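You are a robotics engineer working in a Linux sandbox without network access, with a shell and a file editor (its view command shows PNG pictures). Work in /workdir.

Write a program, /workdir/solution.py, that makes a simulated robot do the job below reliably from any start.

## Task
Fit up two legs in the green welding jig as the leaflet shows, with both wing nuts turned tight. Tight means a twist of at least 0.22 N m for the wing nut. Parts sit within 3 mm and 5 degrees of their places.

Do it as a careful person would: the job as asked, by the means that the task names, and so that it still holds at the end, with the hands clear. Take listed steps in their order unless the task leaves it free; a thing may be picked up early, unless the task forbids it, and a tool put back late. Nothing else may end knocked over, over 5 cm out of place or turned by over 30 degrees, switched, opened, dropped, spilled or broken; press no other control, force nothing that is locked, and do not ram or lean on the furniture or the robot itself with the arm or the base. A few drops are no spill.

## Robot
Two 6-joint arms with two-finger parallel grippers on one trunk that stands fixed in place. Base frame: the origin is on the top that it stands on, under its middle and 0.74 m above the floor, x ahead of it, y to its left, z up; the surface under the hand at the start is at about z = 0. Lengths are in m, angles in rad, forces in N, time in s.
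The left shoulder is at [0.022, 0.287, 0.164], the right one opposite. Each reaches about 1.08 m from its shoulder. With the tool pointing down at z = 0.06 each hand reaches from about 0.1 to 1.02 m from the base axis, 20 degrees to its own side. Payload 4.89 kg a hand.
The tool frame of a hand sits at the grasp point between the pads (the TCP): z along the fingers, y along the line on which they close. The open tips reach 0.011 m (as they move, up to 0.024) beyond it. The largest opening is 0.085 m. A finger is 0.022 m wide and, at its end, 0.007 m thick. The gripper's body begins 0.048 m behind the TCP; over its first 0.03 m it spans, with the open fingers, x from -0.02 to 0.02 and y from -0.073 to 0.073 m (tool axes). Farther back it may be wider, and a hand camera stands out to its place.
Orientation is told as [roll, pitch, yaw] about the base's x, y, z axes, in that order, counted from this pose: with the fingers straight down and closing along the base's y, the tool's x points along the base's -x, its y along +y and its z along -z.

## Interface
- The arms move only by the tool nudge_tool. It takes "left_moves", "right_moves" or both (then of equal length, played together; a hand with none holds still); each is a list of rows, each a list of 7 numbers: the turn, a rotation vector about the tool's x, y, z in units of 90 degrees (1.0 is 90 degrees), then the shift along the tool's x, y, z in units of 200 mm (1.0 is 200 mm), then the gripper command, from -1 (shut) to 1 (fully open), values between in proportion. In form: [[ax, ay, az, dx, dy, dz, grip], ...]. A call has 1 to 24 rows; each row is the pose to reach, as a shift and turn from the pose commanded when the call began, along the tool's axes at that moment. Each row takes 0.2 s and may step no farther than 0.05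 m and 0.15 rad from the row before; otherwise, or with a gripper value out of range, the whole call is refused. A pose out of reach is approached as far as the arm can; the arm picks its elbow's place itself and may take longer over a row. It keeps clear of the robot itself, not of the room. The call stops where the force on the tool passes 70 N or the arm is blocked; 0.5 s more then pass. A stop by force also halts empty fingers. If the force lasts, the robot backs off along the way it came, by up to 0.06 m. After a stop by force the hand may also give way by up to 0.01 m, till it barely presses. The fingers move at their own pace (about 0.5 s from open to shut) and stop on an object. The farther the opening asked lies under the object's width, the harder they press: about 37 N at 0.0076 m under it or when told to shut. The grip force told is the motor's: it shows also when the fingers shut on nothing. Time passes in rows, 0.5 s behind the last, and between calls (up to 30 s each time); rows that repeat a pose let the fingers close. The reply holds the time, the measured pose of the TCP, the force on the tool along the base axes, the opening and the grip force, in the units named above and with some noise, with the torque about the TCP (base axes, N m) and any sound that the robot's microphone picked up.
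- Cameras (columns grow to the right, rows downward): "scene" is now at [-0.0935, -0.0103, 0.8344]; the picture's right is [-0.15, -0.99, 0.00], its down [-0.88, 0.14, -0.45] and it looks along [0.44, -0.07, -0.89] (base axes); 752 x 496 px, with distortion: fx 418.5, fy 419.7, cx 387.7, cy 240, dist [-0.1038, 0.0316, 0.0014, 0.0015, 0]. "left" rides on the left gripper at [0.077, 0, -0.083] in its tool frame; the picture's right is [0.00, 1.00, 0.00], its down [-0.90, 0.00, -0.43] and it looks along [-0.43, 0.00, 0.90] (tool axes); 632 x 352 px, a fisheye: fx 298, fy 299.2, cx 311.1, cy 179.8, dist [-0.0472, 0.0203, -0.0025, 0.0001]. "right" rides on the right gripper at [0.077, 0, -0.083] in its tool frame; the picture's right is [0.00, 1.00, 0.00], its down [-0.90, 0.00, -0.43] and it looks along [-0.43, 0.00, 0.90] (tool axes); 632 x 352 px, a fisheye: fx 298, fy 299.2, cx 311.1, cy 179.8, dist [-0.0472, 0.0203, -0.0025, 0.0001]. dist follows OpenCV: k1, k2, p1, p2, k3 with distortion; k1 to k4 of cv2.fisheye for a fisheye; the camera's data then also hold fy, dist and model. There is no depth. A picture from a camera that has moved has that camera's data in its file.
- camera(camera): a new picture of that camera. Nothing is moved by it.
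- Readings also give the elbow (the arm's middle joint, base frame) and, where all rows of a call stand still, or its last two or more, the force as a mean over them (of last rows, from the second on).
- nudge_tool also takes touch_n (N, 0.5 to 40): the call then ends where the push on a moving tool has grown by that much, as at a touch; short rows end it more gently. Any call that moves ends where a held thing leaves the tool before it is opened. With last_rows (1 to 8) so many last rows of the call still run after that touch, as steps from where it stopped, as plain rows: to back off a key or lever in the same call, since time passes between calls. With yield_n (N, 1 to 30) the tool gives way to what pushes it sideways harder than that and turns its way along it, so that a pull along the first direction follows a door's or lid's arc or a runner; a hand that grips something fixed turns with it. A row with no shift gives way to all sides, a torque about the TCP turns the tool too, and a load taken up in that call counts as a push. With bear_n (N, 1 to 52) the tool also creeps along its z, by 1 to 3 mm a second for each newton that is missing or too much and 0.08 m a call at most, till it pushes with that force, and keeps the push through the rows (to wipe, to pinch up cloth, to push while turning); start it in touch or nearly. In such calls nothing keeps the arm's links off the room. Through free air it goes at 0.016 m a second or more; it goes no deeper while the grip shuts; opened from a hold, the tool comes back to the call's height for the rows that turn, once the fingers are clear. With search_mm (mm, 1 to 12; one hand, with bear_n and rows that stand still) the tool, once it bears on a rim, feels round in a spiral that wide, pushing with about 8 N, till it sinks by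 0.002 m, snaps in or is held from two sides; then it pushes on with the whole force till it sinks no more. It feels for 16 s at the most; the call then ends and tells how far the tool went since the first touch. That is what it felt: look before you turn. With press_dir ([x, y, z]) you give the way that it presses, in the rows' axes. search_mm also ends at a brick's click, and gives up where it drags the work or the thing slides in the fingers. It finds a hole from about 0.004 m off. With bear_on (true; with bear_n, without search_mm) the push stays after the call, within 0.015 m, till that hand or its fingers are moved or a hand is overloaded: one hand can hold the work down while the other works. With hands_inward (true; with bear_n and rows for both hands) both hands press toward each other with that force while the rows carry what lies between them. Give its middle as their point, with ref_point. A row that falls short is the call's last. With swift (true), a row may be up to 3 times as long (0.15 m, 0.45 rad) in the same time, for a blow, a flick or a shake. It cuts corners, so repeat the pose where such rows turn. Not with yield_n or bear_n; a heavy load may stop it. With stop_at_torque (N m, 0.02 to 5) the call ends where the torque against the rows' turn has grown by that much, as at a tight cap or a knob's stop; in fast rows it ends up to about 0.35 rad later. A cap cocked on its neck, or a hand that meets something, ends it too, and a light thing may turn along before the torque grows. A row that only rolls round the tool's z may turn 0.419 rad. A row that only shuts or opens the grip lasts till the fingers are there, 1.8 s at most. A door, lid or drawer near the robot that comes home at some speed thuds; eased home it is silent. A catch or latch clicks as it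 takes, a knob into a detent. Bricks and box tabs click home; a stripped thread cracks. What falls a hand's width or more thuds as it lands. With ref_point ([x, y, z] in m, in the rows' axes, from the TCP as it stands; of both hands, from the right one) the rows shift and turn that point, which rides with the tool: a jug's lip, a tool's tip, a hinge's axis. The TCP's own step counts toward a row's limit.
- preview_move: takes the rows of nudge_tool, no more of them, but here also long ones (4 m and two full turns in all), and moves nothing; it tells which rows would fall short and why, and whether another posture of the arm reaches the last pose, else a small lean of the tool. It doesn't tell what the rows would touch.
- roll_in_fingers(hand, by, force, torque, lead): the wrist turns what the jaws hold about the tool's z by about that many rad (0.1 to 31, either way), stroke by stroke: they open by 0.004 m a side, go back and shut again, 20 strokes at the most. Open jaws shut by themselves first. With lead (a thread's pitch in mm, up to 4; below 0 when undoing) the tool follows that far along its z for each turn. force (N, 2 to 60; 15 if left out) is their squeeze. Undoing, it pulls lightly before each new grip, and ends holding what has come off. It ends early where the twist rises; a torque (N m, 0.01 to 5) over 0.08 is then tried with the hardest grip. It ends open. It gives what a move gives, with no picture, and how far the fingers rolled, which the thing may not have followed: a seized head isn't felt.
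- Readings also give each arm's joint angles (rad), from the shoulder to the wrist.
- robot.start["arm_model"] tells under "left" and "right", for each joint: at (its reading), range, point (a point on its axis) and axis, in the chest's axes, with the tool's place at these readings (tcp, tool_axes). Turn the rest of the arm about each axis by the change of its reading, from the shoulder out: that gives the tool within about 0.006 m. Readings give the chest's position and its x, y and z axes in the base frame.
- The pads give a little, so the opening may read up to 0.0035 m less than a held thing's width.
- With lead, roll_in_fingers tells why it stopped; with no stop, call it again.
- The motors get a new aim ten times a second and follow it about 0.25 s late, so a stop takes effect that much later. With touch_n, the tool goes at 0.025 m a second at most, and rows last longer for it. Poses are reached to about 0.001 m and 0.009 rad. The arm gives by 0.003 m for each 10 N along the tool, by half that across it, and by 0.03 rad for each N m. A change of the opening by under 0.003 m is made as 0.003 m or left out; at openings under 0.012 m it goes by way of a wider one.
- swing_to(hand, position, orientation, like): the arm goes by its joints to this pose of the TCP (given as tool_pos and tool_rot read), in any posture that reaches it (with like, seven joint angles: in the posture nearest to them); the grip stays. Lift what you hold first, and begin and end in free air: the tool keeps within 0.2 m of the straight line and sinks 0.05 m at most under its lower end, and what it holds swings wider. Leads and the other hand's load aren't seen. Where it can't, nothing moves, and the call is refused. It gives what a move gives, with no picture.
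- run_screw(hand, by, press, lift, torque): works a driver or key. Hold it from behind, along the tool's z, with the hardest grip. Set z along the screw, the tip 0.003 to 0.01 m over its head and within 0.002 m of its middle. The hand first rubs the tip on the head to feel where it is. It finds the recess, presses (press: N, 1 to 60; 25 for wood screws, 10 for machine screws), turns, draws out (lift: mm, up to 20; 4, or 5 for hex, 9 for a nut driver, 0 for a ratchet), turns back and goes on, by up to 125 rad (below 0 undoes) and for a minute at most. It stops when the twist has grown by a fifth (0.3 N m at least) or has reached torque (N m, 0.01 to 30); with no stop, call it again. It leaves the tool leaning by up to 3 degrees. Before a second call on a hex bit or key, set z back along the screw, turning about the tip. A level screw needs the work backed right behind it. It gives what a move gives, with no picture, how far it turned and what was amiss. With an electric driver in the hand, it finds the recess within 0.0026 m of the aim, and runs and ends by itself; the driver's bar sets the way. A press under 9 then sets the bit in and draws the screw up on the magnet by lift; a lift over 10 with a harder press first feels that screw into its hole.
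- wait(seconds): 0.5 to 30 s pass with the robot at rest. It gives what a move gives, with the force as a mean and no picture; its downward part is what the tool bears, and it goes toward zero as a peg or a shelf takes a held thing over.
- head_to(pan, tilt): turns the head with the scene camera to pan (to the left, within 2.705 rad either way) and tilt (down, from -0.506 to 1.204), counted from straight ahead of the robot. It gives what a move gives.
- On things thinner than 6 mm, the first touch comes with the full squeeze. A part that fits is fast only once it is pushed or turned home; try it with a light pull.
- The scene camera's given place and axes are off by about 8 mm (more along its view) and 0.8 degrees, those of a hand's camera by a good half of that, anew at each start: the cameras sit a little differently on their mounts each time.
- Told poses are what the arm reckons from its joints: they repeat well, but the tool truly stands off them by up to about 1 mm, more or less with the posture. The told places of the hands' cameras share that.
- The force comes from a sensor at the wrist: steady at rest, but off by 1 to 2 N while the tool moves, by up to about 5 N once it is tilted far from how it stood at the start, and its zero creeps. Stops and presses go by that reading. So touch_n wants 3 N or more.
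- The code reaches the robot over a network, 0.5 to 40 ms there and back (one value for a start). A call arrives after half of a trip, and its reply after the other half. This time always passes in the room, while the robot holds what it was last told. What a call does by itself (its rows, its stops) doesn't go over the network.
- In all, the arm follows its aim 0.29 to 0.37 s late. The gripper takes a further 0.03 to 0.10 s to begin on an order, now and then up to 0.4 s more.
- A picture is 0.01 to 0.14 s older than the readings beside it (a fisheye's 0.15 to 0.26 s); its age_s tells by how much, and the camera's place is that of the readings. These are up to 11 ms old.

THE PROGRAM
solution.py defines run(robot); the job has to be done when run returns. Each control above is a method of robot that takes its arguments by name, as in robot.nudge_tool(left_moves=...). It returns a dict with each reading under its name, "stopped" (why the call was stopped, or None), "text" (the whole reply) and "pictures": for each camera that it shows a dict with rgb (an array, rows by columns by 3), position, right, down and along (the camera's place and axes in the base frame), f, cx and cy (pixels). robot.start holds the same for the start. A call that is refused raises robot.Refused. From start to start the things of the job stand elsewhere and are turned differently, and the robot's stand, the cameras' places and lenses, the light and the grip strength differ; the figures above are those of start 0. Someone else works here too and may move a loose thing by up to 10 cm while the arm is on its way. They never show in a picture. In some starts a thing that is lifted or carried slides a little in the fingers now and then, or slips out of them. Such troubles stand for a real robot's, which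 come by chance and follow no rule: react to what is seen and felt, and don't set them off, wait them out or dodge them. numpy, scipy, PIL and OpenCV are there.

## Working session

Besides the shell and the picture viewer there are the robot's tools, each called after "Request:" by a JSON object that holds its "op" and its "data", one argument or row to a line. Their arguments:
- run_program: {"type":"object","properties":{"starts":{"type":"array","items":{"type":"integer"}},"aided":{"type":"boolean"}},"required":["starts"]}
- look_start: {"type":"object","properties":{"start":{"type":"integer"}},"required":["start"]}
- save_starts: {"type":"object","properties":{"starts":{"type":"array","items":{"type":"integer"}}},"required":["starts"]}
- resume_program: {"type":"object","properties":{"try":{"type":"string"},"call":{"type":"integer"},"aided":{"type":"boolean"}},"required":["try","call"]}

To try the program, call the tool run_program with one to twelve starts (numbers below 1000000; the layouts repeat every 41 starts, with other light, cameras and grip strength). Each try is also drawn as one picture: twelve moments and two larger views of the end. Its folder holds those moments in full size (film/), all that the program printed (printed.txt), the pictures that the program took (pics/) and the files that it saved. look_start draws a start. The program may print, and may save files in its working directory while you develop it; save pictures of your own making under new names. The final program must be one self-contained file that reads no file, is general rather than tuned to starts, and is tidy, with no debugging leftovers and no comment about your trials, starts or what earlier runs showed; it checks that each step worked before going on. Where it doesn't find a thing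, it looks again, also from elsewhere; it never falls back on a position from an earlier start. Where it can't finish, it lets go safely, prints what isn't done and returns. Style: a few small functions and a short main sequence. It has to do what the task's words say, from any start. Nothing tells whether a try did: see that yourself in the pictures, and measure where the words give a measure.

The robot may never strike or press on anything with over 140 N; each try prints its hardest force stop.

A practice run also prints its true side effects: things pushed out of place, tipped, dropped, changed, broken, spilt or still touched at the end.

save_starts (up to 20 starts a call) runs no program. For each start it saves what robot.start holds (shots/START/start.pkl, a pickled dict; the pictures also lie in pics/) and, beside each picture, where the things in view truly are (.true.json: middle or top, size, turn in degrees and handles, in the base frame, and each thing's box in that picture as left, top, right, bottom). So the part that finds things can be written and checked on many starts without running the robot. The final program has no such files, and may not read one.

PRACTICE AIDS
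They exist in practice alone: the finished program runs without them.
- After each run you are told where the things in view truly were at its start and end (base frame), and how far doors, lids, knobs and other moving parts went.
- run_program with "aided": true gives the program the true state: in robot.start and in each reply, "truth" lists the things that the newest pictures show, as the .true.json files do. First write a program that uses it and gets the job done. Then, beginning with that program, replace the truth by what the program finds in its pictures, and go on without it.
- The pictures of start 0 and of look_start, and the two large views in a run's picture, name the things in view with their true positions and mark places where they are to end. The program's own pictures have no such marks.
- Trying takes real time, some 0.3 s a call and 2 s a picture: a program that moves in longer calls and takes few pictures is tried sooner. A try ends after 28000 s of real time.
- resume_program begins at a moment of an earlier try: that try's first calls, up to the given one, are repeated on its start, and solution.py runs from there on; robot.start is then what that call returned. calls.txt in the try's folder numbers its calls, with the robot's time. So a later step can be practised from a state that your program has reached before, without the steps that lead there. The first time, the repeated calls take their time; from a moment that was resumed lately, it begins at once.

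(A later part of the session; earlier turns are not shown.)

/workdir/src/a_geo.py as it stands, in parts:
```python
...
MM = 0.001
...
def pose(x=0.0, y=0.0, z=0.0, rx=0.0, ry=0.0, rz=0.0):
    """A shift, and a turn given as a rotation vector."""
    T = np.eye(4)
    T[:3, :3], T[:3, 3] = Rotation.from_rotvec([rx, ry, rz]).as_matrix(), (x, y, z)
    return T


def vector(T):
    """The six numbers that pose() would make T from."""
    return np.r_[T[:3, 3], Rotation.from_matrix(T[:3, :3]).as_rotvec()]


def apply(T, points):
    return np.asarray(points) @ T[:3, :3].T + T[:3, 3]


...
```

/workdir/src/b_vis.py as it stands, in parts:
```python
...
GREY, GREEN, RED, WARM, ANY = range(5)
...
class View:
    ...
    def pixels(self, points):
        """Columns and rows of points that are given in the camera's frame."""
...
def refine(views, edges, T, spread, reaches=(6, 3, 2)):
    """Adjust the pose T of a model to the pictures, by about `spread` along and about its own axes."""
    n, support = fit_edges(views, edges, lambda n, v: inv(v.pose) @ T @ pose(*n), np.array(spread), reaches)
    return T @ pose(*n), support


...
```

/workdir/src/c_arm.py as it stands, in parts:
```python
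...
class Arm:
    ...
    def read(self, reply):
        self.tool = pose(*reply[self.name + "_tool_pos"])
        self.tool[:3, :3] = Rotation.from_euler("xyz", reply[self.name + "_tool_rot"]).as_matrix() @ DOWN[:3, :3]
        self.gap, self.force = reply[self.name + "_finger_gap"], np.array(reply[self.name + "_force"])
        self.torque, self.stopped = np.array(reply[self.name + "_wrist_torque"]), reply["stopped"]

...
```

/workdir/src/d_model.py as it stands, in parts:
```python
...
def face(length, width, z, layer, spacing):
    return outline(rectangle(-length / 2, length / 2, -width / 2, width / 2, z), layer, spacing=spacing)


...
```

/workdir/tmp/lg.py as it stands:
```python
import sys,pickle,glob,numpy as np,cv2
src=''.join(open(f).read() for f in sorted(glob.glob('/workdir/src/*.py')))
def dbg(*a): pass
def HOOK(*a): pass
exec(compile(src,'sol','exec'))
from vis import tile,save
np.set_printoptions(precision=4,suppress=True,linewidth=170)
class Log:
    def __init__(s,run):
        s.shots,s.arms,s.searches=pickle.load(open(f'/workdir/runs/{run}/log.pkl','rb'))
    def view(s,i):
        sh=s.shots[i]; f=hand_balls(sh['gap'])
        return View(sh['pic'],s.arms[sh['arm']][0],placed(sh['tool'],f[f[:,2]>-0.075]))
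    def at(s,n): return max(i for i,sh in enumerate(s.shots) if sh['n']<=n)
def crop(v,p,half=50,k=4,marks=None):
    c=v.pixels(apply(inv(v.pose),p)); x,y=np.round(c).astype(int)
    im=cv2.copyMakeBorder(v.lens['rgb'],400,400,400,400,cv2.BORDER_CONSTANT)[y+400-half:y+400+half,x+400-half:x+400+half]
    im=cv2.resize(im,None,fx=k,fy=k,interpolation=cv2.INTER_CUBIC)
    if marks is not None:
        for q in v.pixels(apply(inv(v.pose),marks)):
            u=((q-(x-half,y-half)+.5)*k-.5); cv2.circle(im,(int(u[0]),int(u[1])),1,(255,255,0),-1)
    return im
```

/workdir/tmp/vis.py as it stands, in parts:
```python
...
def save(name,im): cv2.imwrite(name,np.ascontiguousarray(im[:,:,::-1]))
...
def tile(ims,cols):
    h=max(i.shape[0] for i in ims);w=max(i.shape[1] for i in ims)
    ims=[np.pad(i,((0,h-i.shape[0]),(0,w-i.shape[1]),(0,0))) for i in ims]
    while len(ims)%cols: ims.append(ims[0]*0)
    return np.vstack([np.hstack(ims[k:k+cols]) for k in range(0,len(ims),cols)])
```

```bash
cd /workdir; grep -v -E '^(TURN|CREEP|FOUND)' runs/021_start5/dev.txt | grep -B3 -A1 'did not close' | cut -c1-220 | tail -30; grep -v '^#' runs/021_start5/dev.txt | grep -v -E '^(TURN|CREEP|FOUND)' | grep -B22 '128.4 504' | cut -c1-170
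```

```text
--
#518 t1007.4 nudge l 2  [0.4196, 0.4958, 0.0596] [0.002, 0.96, 1.574] F [1.8, -1.0, 1.3] T [0.25, 0.12, -0.19] gap 0.0688 0.1
#519 t1009.7 nudge l 8 {'touch_n': 6} [0.4194, 0.4961, 0.0289] [0.002, 0.96, 1.574] F [1.0, -1.6, 1.4] T [0.31, 0.06, -0.1] gap 0.0688 0.0
#520 t1011.6 nudge l 2  [0.4196, 0.4962, 0.0292] [-0.003, 0.958, 1.571] F [1.4, -0.8, 1.9] T [0.31, 0.1, -0.14] gap 0.0 33.9
TROUBLE clamp bridge the fingers did not close on it
#521 t1012.8 nudge l 2  [0.4196, 0.4962, 0.0292] [-0.003, 0.958, 1.571] F [1.4, -0.7, 2.1] T [0.33, 0.09, -0.15] gap 0.0122 0.1
--
#544 t1052.5 nudge l 2  [0.4159, 0.4608, 0.0672] [-0.016, -0.004, -3.135] F [0.7, -0.5, -0.5] T [0.07, 0.09, 0.03] gap 0.0339 0.1
#545 t1054.8 nudge l 8 {'touch_n': 6} [0.4167, 0.461, 0.0373] [-0.016, -0.004, -3.135] F [0.3, -0.2, -0.7] T [0.03, 0.04, 0.03] gap 0.0339 0.1
#546 t1056.0 nudge l 2  [0.4167, 0.461, 0.0373] [-0.016, -0.004, -3.135] F [0.1, -0.2, -0.7] T [0.05, 0.02, 0.04] gap 0.0 33.8
TROUBLE clamp bridge the fingers did not close on it
#547 t1057.3 nudge l 2  [0.4167, 0.461, 0.0372] [-0.016, -0.004, -3.135] F [0.4, 0.1, -0.4] T [0.01, 0.07, 0.04] gap 0.0122 0.1
--
#586 t1154.0 nudge l 2  [0.4083, 0.4901, 0.0593] [-0.004, 0.958, 2.351] F [1.9, -0.9, -0.4] T [0.09, 0.12, -0.05] gap 0.0694 0.1
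#587 t1156.3 nudge l 8 {'touch_n': 6} [0.4087, 0.491, 0.029] [-0.006, 0.958, 2.351] F [1.6, -1.1, 0.3] T [0.16, 0.14, 0.0] gap 0.0694 0.1
#588 t1157.8 nudge l 2  [0.4087, 0.491, 0.0286] [-0.005, 0.958, 2.344] F [1.4, -0.8, -0.2] T [0.1, 0.09, -0.02] gap 0.0 33.8
TROUBLE clamp bridge the fingers did not close on it
#589 t1159.0 nudge l 2  [0.4088, 0.491, 0.0286] [-0.005, 0.958, 2.344] F [1.3, -0.8, -0.2] T [0.1, 0.08, -0.02] gap 0.0122 0.1
--
#613 t1205.7 nudge l 2  [0.4304, 0.4674, 0.0667] [-0.016, -0.265, 0.81] F [0.0, -0.9, -2.0] T [0.17, -0.06, 0.06] gap 0.0339 0.0
#614 t1207.9 nudge l 8 {'touch_n': 6} [0.4303, 0.4679, 0.0367] [-0.016, -0.265, 0.81] F [0.2, -1.1, -1.4] T [0.19, -0.01, 0.07] gap 0.0339 0.1
#615 t1209.2 nudge l 2  [0.4303, 0.4679, 0.0366] [-0.016, -0.265, 0.81] F [0.4, -1.1, -1.2] T [0.19, 0.0, 0.08] gap 0.0 34.3
TROUBLE clamp bridge the fingers did not close on it
#616 t1210.5 nudge l 2  [0.4303, 0.4679, 0.0367] [-0.016, -0.265, 0.81] F [0.5, -1.0, -1.4] T [0.18, 0.03, 0.08] gap 0.0122 0.0
--
#710 t1380.7 nudge l 2  [0.4399, 0.4786, 0.066] [-0.002, 0.002, 3.129] F [0.5, -0.1, -0.7] T [0.03, 0.06, 0.03] gap 0.0336 0.1
#711 t1383.0 nudge l 8 {'touch_n': 6} [0.4406, 0.4785, 0.0368] [-0.002, 0.002, 3.129] F [0.9, -0.6, -1.1] T [0.1, 0.13, 0.03] gap 0.0336 0.1
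#712 t1384.2 nudge l 2  [0.4406, 0.4785, 0.0368] [-0.002, 0.002, 3.129] F [1.2, -0.6, -1.0] T [0.1, 0.16, 0.04] gap 0.0 33.7
TROUBLE clamp bridge the fingers did not close on it
#713 t1385.5 nudge l 2  [0.4406, 0.4785, 0.0368] [-0.002, 0.002, 3.129] F [0.9, -0.2, -0.9] T [0.05, 0.12, 0.04] gap 0.0122 0.2
TROUBLE clamp bridge dropped for practice
SEARCH [0.3258 0.0561 0.1169] [([0.29, 0.166, 0.014], 144.0, 175, [0.0, 0.028]), ([0.221, -0.413, 0.01], 99.0, 0, [0.0, 0.02])]
SEARCHNO 3
MOVE clamp bridge left 1 0.48 [ 0.2917  0.1623 -0.0045] [0.38 0.48 0.  ] [-0. -0. -1.]
MEASURE clamp bridge 0.8 0.84 [ 3.9 -1.9 -2.5  2.1 -6.6  5.9]
SET [-0.2  0.1 10.7  1.8 -3.6  3.6]
MOVE clamp bridge left 0 0.12 [0.38 0.48 0.  ] None [-0.  0. -1.]
MEASURE clamp bridge 0.69 0.49 [ -1.8   0.4  -0.    0.    0.  -12.3]
TROUBLE clamp bridge the fingers did not close on it
SEARCH [0.3808 0.4783 0.02  ] [([0.381, 0.48, 0.01], 135.0, 180, [0.0, 0.02])]
SEARCHNO 4
MOVE clamp bridge left 0 3.58 [0.38   0.4793 0.0202] [0.42 0.48 0.02] [ 0.01  0.01 -1.  ]
MEASURE clamp bridge 0.61 0.71 [-0.1 -0.1 -0.2 -3.6  4.3  1.1]
SET [ 0.1 -0.1 -0.6  4.   2.1 -3. ]
MOVE clamp bridge right 4 2.06 [ 0.2208 -0.4137  0.    ] [ 0.38 -0.48  0.  ] [-0.12  0.81 -0.57]
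MEASURE clamp bridge 0.89 1.0 [-0.6  0.2  0.   0.  -0.   2.8]
SET [ 0.2  0.4 -0.5 -2.4  5.  -1.8]
MOVE clamp bridge right 0 0.1 [ 0.38 -0.48  0.  ] None [ 0.  0. -1.]
MEASURE clamp bridge 0.89 0.81 [-0.1 -1.6  0.  -0.   0.  -3.2]
LOWER [ -1.3   0.5 -14.7   0.   -5.    0. ] [ 1.3  4.  -4.6]
BEAR [-1.7  0.5 -0.   2.  -2.   0. ] [-1.6  0.7  9.2]
MEASURE clamp bridge 0.88 1.0 [  0.7  -0.2   0.4 -22.5   6.9  -0.3]
TRUTH placed [128.4 504.  -27.7] 0.0 180 [0.0, 0.021]
```

```bash
cd /workdir/tmp; cat > v1.py <<'E'
from lg import *
L=Log('021_start5')
s=L.searches[7]
ims=[]
for i in s['views']:
    v=L.view(i)
    ims.append(crop(v,np.array([0.421,0.48,0.012]),90,2))
i=s['views'][0]-1
ims.append(crop(L.view(i),np.array([0.421,0.48,0.012]),90,2))
save('v1.png',tile(ims,3))
E
cat vis.py | head -30; python3 v1.py
```

```text
import numpy as np, cv2, json, pickle
from scipy.spatial.transform import Rotation as Rot
class Cam:
    def __init__(s,pic,fix=np.zeros(6)):
        s.pic=pic; s.rgb=pic['rgb']
        R=np.array([pic['right'],pic['down'],pic['along']]).T
        u,_,vt=np.linalg.svd(R); R=u@vt
        s.p=np.array(pic['position'])+R@fix[:3]; s.R=R@Rot.from_rotvec(fix[3:6]).as_matrix()
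        s.f=np.array([pic['f'],pic['fy']]); s.c=np.array([pic['cx'],pic['cy']]); s.k=pic['dist']; s.fish=pic['model']=='fisheye'
        if len(fix)>6: s.f=s.f*(1+fix[6]); s.c=s.c+fix[7:9]
    def proj(s,P):
        q=(np.asarray(P)-s.p)@s.R; k=s.k
        if s.fish:
            r=np.hypot(q[...,0],q[...,1])+1e-12; t=np.arctan2(r,q[...,2]); t2=t*t
            d=t*(1+t2*(k[0]+t2*(k[1]+t2*(k[2]+t2*k[3]))))
            return q[...,:2]*(d/r)[...,None]*s.f+s.c
        x,y=q[...,0]/q[...,2],q[...,1]/q[...,2]; r2=x*x+y*y; g=1+r2*(k[0]+r2*(k[1]+r2*k[4]))
        return np.stack([x*g+2*k[2]*x*y+k[3]*(r2+2*x*x),y*g+k[2]*(r2+2*y*y)+2*k[3]*x*y],-1)*s.f+s.c
    def ray(s,uv):
        K=np.array([[s.f[0],0,s.c[0]],[0,s.f[1],s.c[1]],[0,0,1]]); uv=np.array(uv,float).reshape(-1,1,2)
        q=(cv2.fisheye.undistortPoints(uv,K,np.array(s.k)) if s.fish else cv2.undistortPoints(uv,K,np.array(s.k))).reshape(-1,2)
        d=np.c_[q,np.ones(len(q))]@s.R.T; return d/np.linalg.norm(d,axis=1)[:,None]
    def ortho(s,c,z,half=(0.1,0.18),res=0.00025,yaw=0):
        a=np.arange(half[0],-half[0],-res); b=np.arange(half[1],-half[1],-res)
        A,B=np.meshgrid(a,b,indexing='ij'); co,si=np.cos(yaw),np.sin(yaw)
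        uv=s.proj(np.stack([c[0]+co*A-si*B,c[1]+si*A+co*B,A*0+z],-1)).astype(np.float32)
        return cv2.remap(s.rgb,uv[...,0],uv[...,1],cv2.INTER_CUBIC)
def load(path):
    d=json.load(open(path[:-4]+'.json')); d['rgb']=cv2.imread(path)[:,:,::-1].copy(); return d
def save(name,im): cv2.imwrite(name,np.ascontiguousarray(im[:,:,::-1]))
```

```bash
cd /workdir/tmp; ls v1.png; python3 - <<'E'
import pickle
from lg import *
L=Log('021_start5')
for sh in L.shots[L.searches[7]['views'][0]-1:L.searches[7]['views'][0]+1]:
    print([t for t in sh['truth'] if 'bridge' in t['name']])
E
```

```text
v1.png
[{'name': 'clamp bridge', 'centre': [0.421, 0.48, 0.01], 'size': [0.12, 0.022, 0.02], 'yaw': -135.0, 'tilt': 180, 'foot_top_z': [0.0, 0.02]}, {'name': 'clamp bridge', 'centre': [0.293, -0.024, 0.038], 'size': [0.12, 0.022, 0.02], 'yaw': -135.0, 'tilt': 0, 'foot_top_z': [0.028, 0.048]}]
[{'name': 'clamp bridge', 'centre': [0.421, 0.48, 0.01], 'size': [0.12, 0.022, 0.02], 'yaw': -135.0, 'tilt': 180, 'foot_top_z': [0.0, 0.02]}, {'name': 'clamp bridge', 'centre': [0.293, -0.024, 0.038], 'size': [0.12, 0.022, 0.02], 'yaw': -135.0, 'tilt': 0, 'foot_top_z': [0.028, 0.048]}]
```

View /workdir/tmp/v1.png

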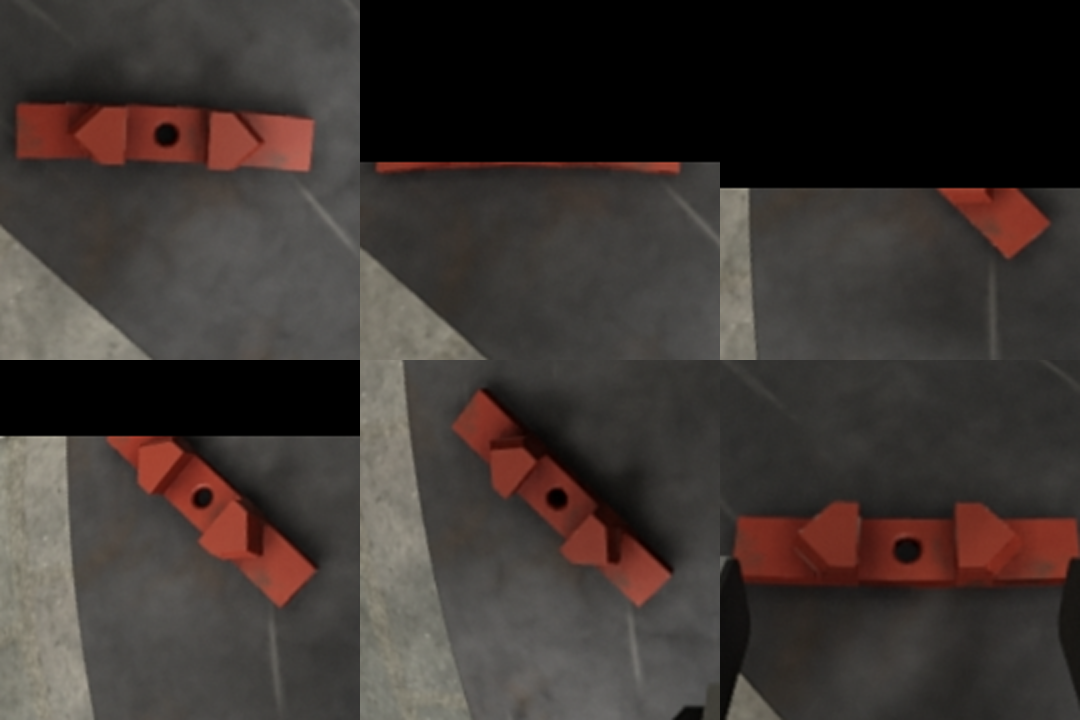

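```bash
cd /workdir/tmp; cat > v1.py <<'E'
from lg import *
L=Log('021_start5')
s=L.searches[7]
ims=[]
def ortho(v,T,z,hx,hy,res=0.000125):
    a=np.arange(-hx,hx,res); b=np.arange(hy,-hy,-res); A,B=np.meshgrid(a,b)
    P=apply(T,np.stack([A,B,A*0],-1)); P[...,2]=z
    uv=v.pixels(apply(inv(v.pose),P)).astype(np.float32)
    im=cv2.remap(v.lens['rgb'],uv,None,cv2.INTER_CUBIC)
    im=np.clip(im*1.4,0,255).astype(np.uint8)
    for k in range(-60,61,10):
        x=int((k*MM+hx)/res); cv2.line(im,(x,0),(x,12),(255,255,0)); cv2.putText(im,str(k),(x-10,25),0,0.4,(255,255,0))
    for k in (-10,0,10):
        y=int((hy-k*MM)/res); cv2.line(im,(0,y),(12,y),(255,255,0))
    return im
T=pose(0.421,0.48,rz=np.radians(-135))
for i in (s['views'][0],s['views'][0]-1):
    v=L.view(i)
    T1,sup=refine([v],face(120,22,8,RED,4),T,(0.003,0.003,1e-4,1e-3,1e-3,0.1)); print(vector(T1),sup)
    ims.append(ortho(v,T1,0.020,0.066,0.018))
    ims.append(ortho(v,T1,0.008,0.066,0.018))
save('v1.png',np.vstack(ims))
E
python3 v1.py
```

```text
[ 0.4234  0.4777 -0.     -0.      0.     -2.3662] 0.041921420439201246
[ 0.4189  0.4792  0.      0.     -0.     -2.3632] 0.6050251167328632
```

View /workdir/tmp/v1.png

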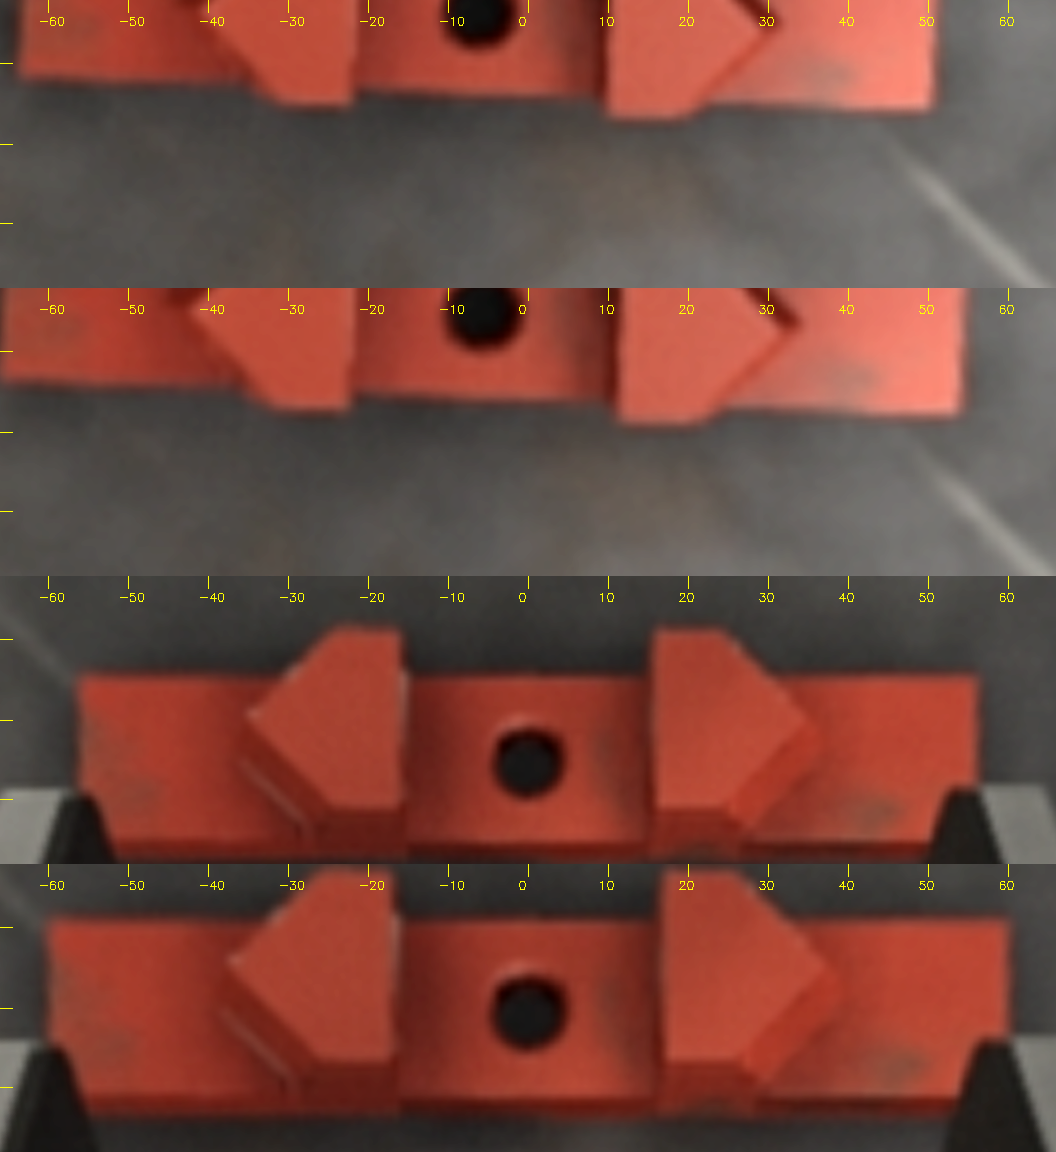

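```bash
cd /workdir/tmp; cat ed.py; cat plan.py; python3 - <<'E'
from lg import *
import os
for d in sorted(glob.glob('/workdir/runs/0[12][0-9]_start*')):
    r=d.split('/')[-1]
    if int(r[:3])<18 or not os.path.exists(d+'/log.pkl'): continue
    try: L=Log(r)
    except Exception as e: print(r,'bad'); continue
    last=None
    for k,s in enumerate(L.searches):
        if not s['views']: continue
        J=L.arms['left'][1]
        tr={}
        for i in s['views']:
            for t in L.shots[i]['truth'] or []:
                if t['name']==s['kind']: tr[tuple(np.round(t['centre'],2))]=t
        un=[t for t in tr.values() if not any(n==s['kind'] and norm(np.array(t['centre'][:2])-p[:2])<0.012 and abs(t['foot_top_z'][1]-p[2])<0.012 for n,p in s['known'])]
        key=str([(np.round(apply(inv(J),t['centre'])*1000).astype(int).tolist(),t['yaw'],t['tilt']) for t in un])
        if key!=last: print(r,k,s['kind'],key)
        last=key
E
```

```text
def sub(p,a,b,n=1):
    p='/workdir/'+p; s=open(p).read(); assert s.count(a)>=1,(p,a); open(p,'w').write(s.replace(a,b) if n==0 else s.replace(a,b,n))
def cut(p,a,b,new):
    p='/workdir/'+p; s=open(p).read(); i=s.index(a); j=s.index(b,i) if b else len(s); open(p,'w').write(s[:i]+new+s[j:])
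from lg import *
import time,json
K={k.name:k for k in(PLATE,SHORT_BAR,BRIDGE,NUT,LONG_BAR,BLOCK,STAND,LEAFLET)}
def world(s,sign=1):
    d=pickle.load(open(f'../shots/{s}/start.pkl','rb'))
    class R: start=d
    c=Cell(R)
    m=detect([View(d['pictures']['scene'])],JIG.rests[0].edges[::2],np.radians([0]),(.2,.5,-.2,.2),4*MM)[0][1]
    J=pose(round((m[0,3]+.012)/.05)*.05-.012,round(m[1,3]/.05)*.05)
    for a in c.arms: a.jig=J
    c.things=[Thing(JIG,None,J)]
    seen={}
    for cam in ['scene','left','right']:
        for t in json.load(open(f'../shots/{s}/pics/000_{cam}.true.json'))['things']: seen[(t['name'],tuple(t['centre']))]=t
    for t in seen.values():
        k=K[t['name']]; a=np.radians(t['yaw']); r=k.rests[{PLATE:1,NUT:1,LONG_BAR:2}.get(k,0)] if k.rests else None
        if k in(SHORT_BAR,LEAFLET): a+=pi/2
        if k is NUT: a+=pi/2*sign
        T=pose(*t['centre'][:2],rz=a)
        if k is LEAFLET: T=T@pose(-.095)
        c.things.append(Thing(k,r,T@(r.pose if r else np.eye(4))))
    return c
def play(c,kind,place,th):
    txt=''
    for k in range(6):
        try: m=next_move(c,th,c.arms[0].jig@place); done=not m.result
        except Trouble: return txt+'FAIL'+str([t.pose[:2,3].round(2) for t in th])
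        if not done or m.cost>1: txt+=f"<{m.arm.name[0]}g{kind.grips.index(m.grip)} {np.degrees(np.arccos(min(1,-(m.thing.pose@m.hold)[2,2]))):.0f} c{m.cost:.1f}>"
        else: txt+=m.arm.name[0]
        a=m.arm; a.opening=opening(m.grip); a.aim=a.park; up=hover(m.thing.pose@m.hold)
        try: vantage(c,a,m.thing.top,up)
        except Trouble: txt+='NOVANT'
        a.load=outer_balls(kind,m.hold); a.opening=0
        end=hover(m.goal@m.hold) if m.result else raised(m.goal@m.hold,.067-m.goal[2,3])
        if not c.route(a,up,end,m.thing): txt+='NOROUTE'
        a.load=EMPTY; th=[m.thing]
        if done: m.thing.pose=m.goal; c.things.remove(m.thing); c.fitted.append(m.thing); return txt
        m.thing.pose,m.thing.rest=m.result.pose,m.result.rest
    return txt+'LOOP'
if __name__=='__main__':
  drop=sys.argv[1]=='d'; rng=np.random.default_rng(1)
  for s in map(int,sys.argv[2:]):
    c=world(s); o=[]; t0=time.time()
    for kind,place in STEPS:
        th=[t for t in c.things if t.kind is kind]
        if not th: o.append('-'); continue
        if drop and kind in(BRIDGE,LONG_BAR,PLATE):
            t=th[0]; t.rest=kind.rests[len(th) if kind is BRIDGE else int(kind is LONG_BAR)]; th=[t]
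            while True:
                t.pose=pose(rng.uniform(.15,.55),rng.uniform(-.45,.45),rz=rng.uniform(0,7))@t.rest.pose
                if c.room(t).gap(placed(t.pose,outer_balls(kind,np.eye(4))))>0: break
        o.append(play(c,kind,place,th))
    print(s,*o,round(time.time()-t0),flush=True)
019_start0 0 wing nut [([5, 77, 60], 97.0, 0)]
019_start10 0 short bar [([63, 509, 8], -98.0, 90)]
019_start10 1 clamp bridge [([37, -543, 11], -137.0, 90)]
019_start10 2 clamp bridge [([42, -548, 11], -138.0, 90)]
019_start10 3 clamp bridge [([46, -554, 11], -138.0, 90)]
019_start10 4 clamp bridge [([51, -559, 11], -138.0, 90)]
019_start10 5 clamp bridge [([56, -565, 11], -138.0, 90)]
019_start10 6 clamp bridge [([61, -570, 11], -138.0, 90)]
019_start10 7 clamp bridge [([66, -576, 11], -138.0, 90)]
019_start10 8 clamp bridge [([71, -582, 11], -138.0, 90)]
019_start10 9 clamp bridge [([82, -529, 11], -139.0, 90)]
019_start10 10 clamp bridge [([87, -534, 11], -140.0, 90)]
019_start10 11 clamp bridge [([91, -539, 11], -140.0, 90)]
019_start11 0 short bar [([22, 488, 8], 0.0, 90)]
019_start11 1 short bar [([-258, 171, 8], -92.0, 90)]
019_start11 2 wing nut [([5, 76, 60], 97.0, 0)]
019_start8 0 wing nut [([-13, -173, 12], -3.0, 0)]
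019_start8 1 wing nut [([5, 77, 64], -109.0, 0)]
020_start10 0 short bar [([42, 472, 8], -99.0, 90)]
020_start10 1 wing nut [([165, -401, 8], -44.0, 90)]
020_start10 2 wing nut [([190, -380, 8], -176.0, 90)]
020_start10 3 wing nut [([172, -331, 12], -142.0, 0)]
021_start1 0 short bar [([-2, -15, 20], -92.0, 90)]
021_start1 1 short bar [([43, -91, 32], -8.0, 106)]
021_start1 2 short bar [([19, -95, 35], 2.0, 90)]
021_start1 3 clamp bridge [([10, 7, 22], 0.0, 0)]
021_start2 0 wing nut [([-27, -138, 24], 85.0, 0)]
021_start2 1 long bar [([89, 113, 60], -152.0, 0)]
021_start2 2 long bar [([169, -24, 8], 166.0, 90)]
021_start4 0 fixing plate [([3, 49, 39], -43.0, 40)]
021_start5 0 short bar [([142, -379, 8], 0.0, 90)]
021_start5 1 short bar [([150, -7, 8], -47.0, 90)]
021_start5 2 short bar [([-63, 201, 8], 94.0, 90)]
021_start5 3 clamp bridge [([3, 266, 14], 144.0, 175)]
021_start5 4 clamp bridge [([94, 580, 10], 135.0, 180)]
021_start5 5 clamp bridge [([124, 562, 10], 1.0, 180)]
021_start5 6 clamp bridge [([58, 530, 10], 2.0, 180)]
021_start5 7 clamp bridge [([134, 580, 10], -135.0, 180)]
021_start6 0 clamp bridge [([127, 57, 10], 141.0, 0)]
021_start6 1 wing nut [([101, -496, 12], -30.0, 180)]
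021_start6 2 wing nut [([110, -481, 8], -27.0, 119)]
021_start6 3 wing nut [([-122, -7, 8], -65.0, 90)]
021_start6 4 wing nut [([-129, 4, 8], -56.0, 90)]
021_start6 5 wing nut [([-139, 19, 8], -42.0, 90)]
021_start6 6 wing nut [([-228, 14, 12], -99.0, 0)]
021_start6 7 long bar [([164, 54, 8], -69.0, 90)]
021_start6 8 long bar [([-16, -24, 50], 165.0, 119)]
021_start6 12 long bar [([121, -468, 8], -1.0, 90), ([-16, -24, 50], 165.0, 119)]
021_start7 0 wing nut [([48, -14, 20], 173.0, 90)]
```

```bash
cd /workdir; grep -v '^#' runs/021_start6/dev.txt | grep -v -E '^(TURN|CREEP|BEAR|LOWER)' | grep -v -E '^FOUND.* 0\.[0-5][0-9]* \[' | grep -i -E 'nut|SEARCH|^SET|DROP' | cut -c1-160 | sed -n 3,42p; cd tmp; cat > v1.py <<'E'
from lg import *
L=Log('021_start6')
ims=[]
for k in (1,2,4):
    s=L.searches[k]
    for i in s['views']:
        t=[t for t in L.shots[i]['truth'] if t['name']=='wing nut']
        t=min(t,key=lambda t:norm(t['centre'][:2]-s['top'][:2])) if t else None
        if t: c=np.array(t['centre'])
        ims.append(crop(L.view(i),c,32,3))
save('v1.png',tile(ims,5))
E
python3 v1.py
```

```text
SET [ 0.3  0.2 -1.2 -2.1  3.1 -4. ]
SET [ 0.   0.1  0.4  2.4 -0.  -1.5]
SET [-0.4  0.2  0.6  0.   2.   0. ]
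SET [ 0.3 -0.6  0.5 -2.7 -0.  -2.3]
SEARCH [0.4715 0.1141 0.0636] [([0.16, -0.115, 0.01], -66.0, 0, [0.0, 0.02]), ([0.465, 0.106, 0.01], 141.0, 0, [0.0, 0.02])]
SEARCHNO 0
SET [ 0.4  0.2 -2.7  0.1 -2.  -0.6]
MOVE wing nut right 1 1.08 [ 0.3779 -0.3935  0.0084] [ 0.38 -0.4   0.  ] [-0.46  0.68 -0.57]
MEASURE wing nut 0.92 0.84 [ 0.   1.2 -0.5 57.4 -0.8 34.3]
TROUBLE wing nut stopped in row 21 (right hand): the held thing left the tool; the commanded pose is now the measured one
SEARCH [ 0.3853 -0.4223  0.0768] [([0.211, 0.057, 0.009], 24.0, 90, [0.0, 0.017]), ([0.439, -0.447, 0.012], -30.0, 180, [0.0, 0.024])]
SEARCHNO 1
FOUND wing nut False 0.69 [ 0.4375 -0.4492  0.0267] True
FOUND wing nut False 0.69 [ 0.4377 -0.4485  0.0266] False
FOUND wing nut False 0.66 [ 0.438  -0.4482  0.0274] False
MOVE wing nut right 1 0.48 [ 0.4396 -0.4452  0.0122] [ 0.44 -0.44  0.  ] [ 0.13  0.22 -0.97]
MEASURE wing nut 0.72 0.63 [  0.4  -0.4  -0.6 -18.4 -21.2  66.7]
TROUBLE wing nut the fingers did not close on it
SEARCH [ 0.437  -0.449   0.0259] [([0.211, 0.057, 0.009], 24.0, 90, [0.0, 0.017]), ([0.448, -0.432, 0.008], -27.0, 119, [-0.006, 0.021])]
SEARCHNO 2
FOUND wing nut 1 0.79 [ 0.4458 -0.4355  0.01  ] True
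MOVE wing nut right 1 1.12 [ 0.4515 -0.4229  0.0084] [ 0.46 -0.42  0.  ] [ 0.34  0.74 -0.57]
MEASURE wing nut 0.81 0.64 [-0.   1.1 -0.3 82.   1.6 57.9]
SET [-3.   0.7 -3.8 -2.3  1.  -0.4]
MOVE wing nut right 0 0.23 [ 0.46 -0.42  0.  ] None [ 0. -0. -1.]
MEASURE wing nut 0.91 0.96 [-14.1  -4.6   0.    0.    0.  -18.6]
MEASURE wing nut 0.59 0.83 [  0.    0.1   0.4  -8.6   1.4 518.8]
MOVE wing nut right 3 1.57 [0.2067 0.0659 0.0084] [ 0.3715 -0.3915  0.0084] [ 0. -0. -1.]
MEASURE wing nut 0.9 0.95 [ 0.  -0.6  0.9 22.7  0.1 25.9]
TROUBLE wing nut the fingers did not close on it
SEARCH [0.2125 0.0527 0.0101] [([0.216, 0.042, 0.008], -65.0, 90, [-0.004, 0.021]), ([0.343, 0.127, 0.06], 145.0, 0, [0.048, 0.072])]
SEARCHNO 3
FOUND wing nut 1 0.91 [0.2137 0.0385 0.01  ] True
MOVE wing nut right 3 1.68 [0.226  0.0449 0.0084] [ 0.4115 -0.4115  0.0084] [-0. -0. -1.]
MEASURE wing nut 0.91 0.86 [-0.1  0.2  0.1 17.7  7.3 -0.5]
TROUBLE wing nut the fingers did not close on it
SEARCH [0.2137 0.0386 0.0101] [([0.209, 0.053, 0.008], -56.0, 90, [-0.004, 0.021]), ([0.343, 0.127, 0.06], 145.0, 0, [0.048, 0.072])]
SEARCHNO 4
FOUND wing nut 1 0.93 [0.2065 0.0496 0.01  ] True
MOVE wing nut right 3 1.64 [0.2179 0.0575 0.0084] [ 0.408  -0.42    0.0084] [-0. -0. -1.]
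```

View /workdir/tmp/v1.png

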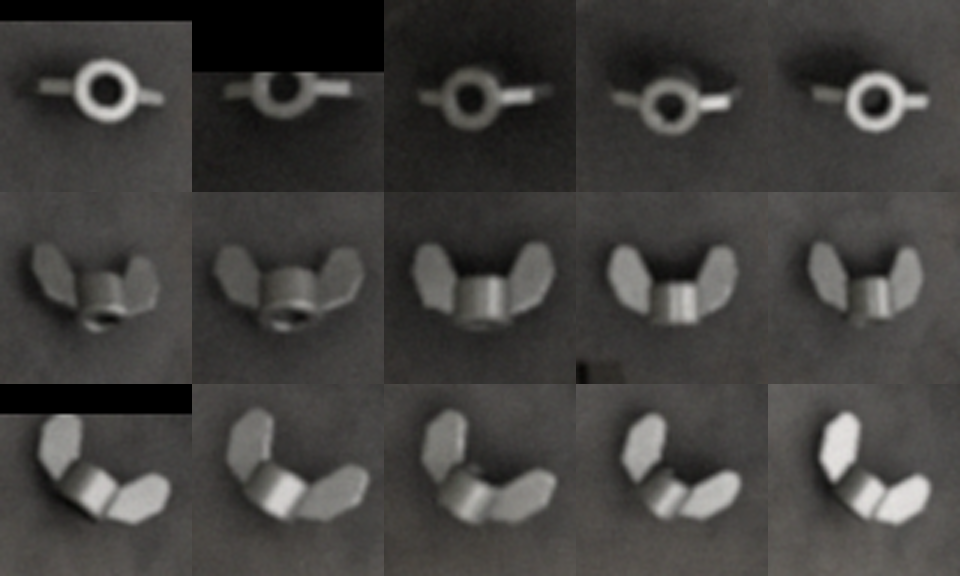

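```bash
cd /workdir/tmp; cat > gs.py <<'E'
import glob,sys,collections,re
C=collections.defaultdict(collections.Counter)
for d in sorted(glob.glob('/workdir/runs/0*_start*')):
    r=d.split('/')[-1]
    if int(r[:3])<int(sys.argv[1]): continue
    try: L=open(d+'/dev.txt').read().split('\n')
    except: continue
    cur=None
    for l in L:
        if l.startswith('MOVE'):
            if cur: C[cur]['ok']+=1
            m=re.match(r'MOVE (\w+ \w+) \w+ (\d)',l); z=float(l[l.rfind('[')+1:-1].split()[-1])
            cur=(m[1],m[2],'jig' if 'None' in l else 'tab','tilt' if z>-0.9 else 'vert')
        if l.startswith('TROUBLE') and cur:
            t=' '.join(l.split()[3:])[:28]
            C[cur]['ok' if 'practice' in l else t]+=1; cur=None
    if cur: C[cur]['ok']+=1
for k in sorted(C): print(*k,dict(C[k]))
E
python3 gs.py 18
```

```text
clamp bridge 0 jig vert {'ok': 26, 'it slipped from the fingers': 2, 'the fingers did not close on': 13, 'it did not go home': 1}
clamp bridge 0 tab tilt {'ok': 2}
clamp bridge 0 tab vert {'ok': 9, 'the fingers did not close on': 2}
clamp bridge 1 tab tilt {'ok': 2}
clamp bridge 1 tab vert {'ok': 2}
clamp bridge 3 tab tilt {'ok': 3}
clamp bridge 3 tab vert {'ok': 1}
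clamp bridge 4 tab tilt {'ok': 1}
clamp bridge 8 tab tilt {'the fingers did not close on': 2}
fixing plate 0 jig vert {'ok': 4}
fixing plate 1 jig vert {'ok': 25}
long bar 0 jig vert {'ok': 18, 'it is not where it was': 1}
long bar 0 tab tilt {'ok': 3}
long bar 0 tab vert {'ok': 1, 'it is not where it was': 2}
long bar 2 tab vert {'ok': 2}
short bar 0 jig vert {'ok': 61, 'it slipped from the fingers': 3}
short bar 0 tab tilt {'ok': 5}
short bar 0 tab vert {'ok': 18, 'the fingers did not close on': 1, 'stopped in row 14 (right han': 1, 'stopped in row 12 (left hand': 1}
short bar 1 tab tilt {'ok': 9}
short bar 2 tab tilt {'ok': 1}
short bar 3 tab tilt {'ok': 3, 'stopped in row 21 (left hand': 1}
short bar 3 tab vert {'ok': 2}
wing nut 0 jig vert {'ok': 16, 'it is not where it was': 2, 'the nut did not get tight': 1}
wing nut 0 tab vert {'ok': 2}
wing nut 1 tab tilt {'ok': 15, 'stopped in row 23 (right han': 1, 'the fingers did not close on': 2, 'stopped in row 21 (right han': 1}
wing nut 1 tab vert {'ok': 7, 'stopped in row 21 (right han': 1, 'the fingers did not close on': 1, 'it lies otherwise than it se': 1}
wing nut 2 tab vert {'ok': 1}
wing nut 3 tab vert {'ok': 1, 'the fingers did not close on': 3, 'it slipped from the fingers': 1}
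wing nut 4 tab vert {'it lies otherwise than it se': 1}
```

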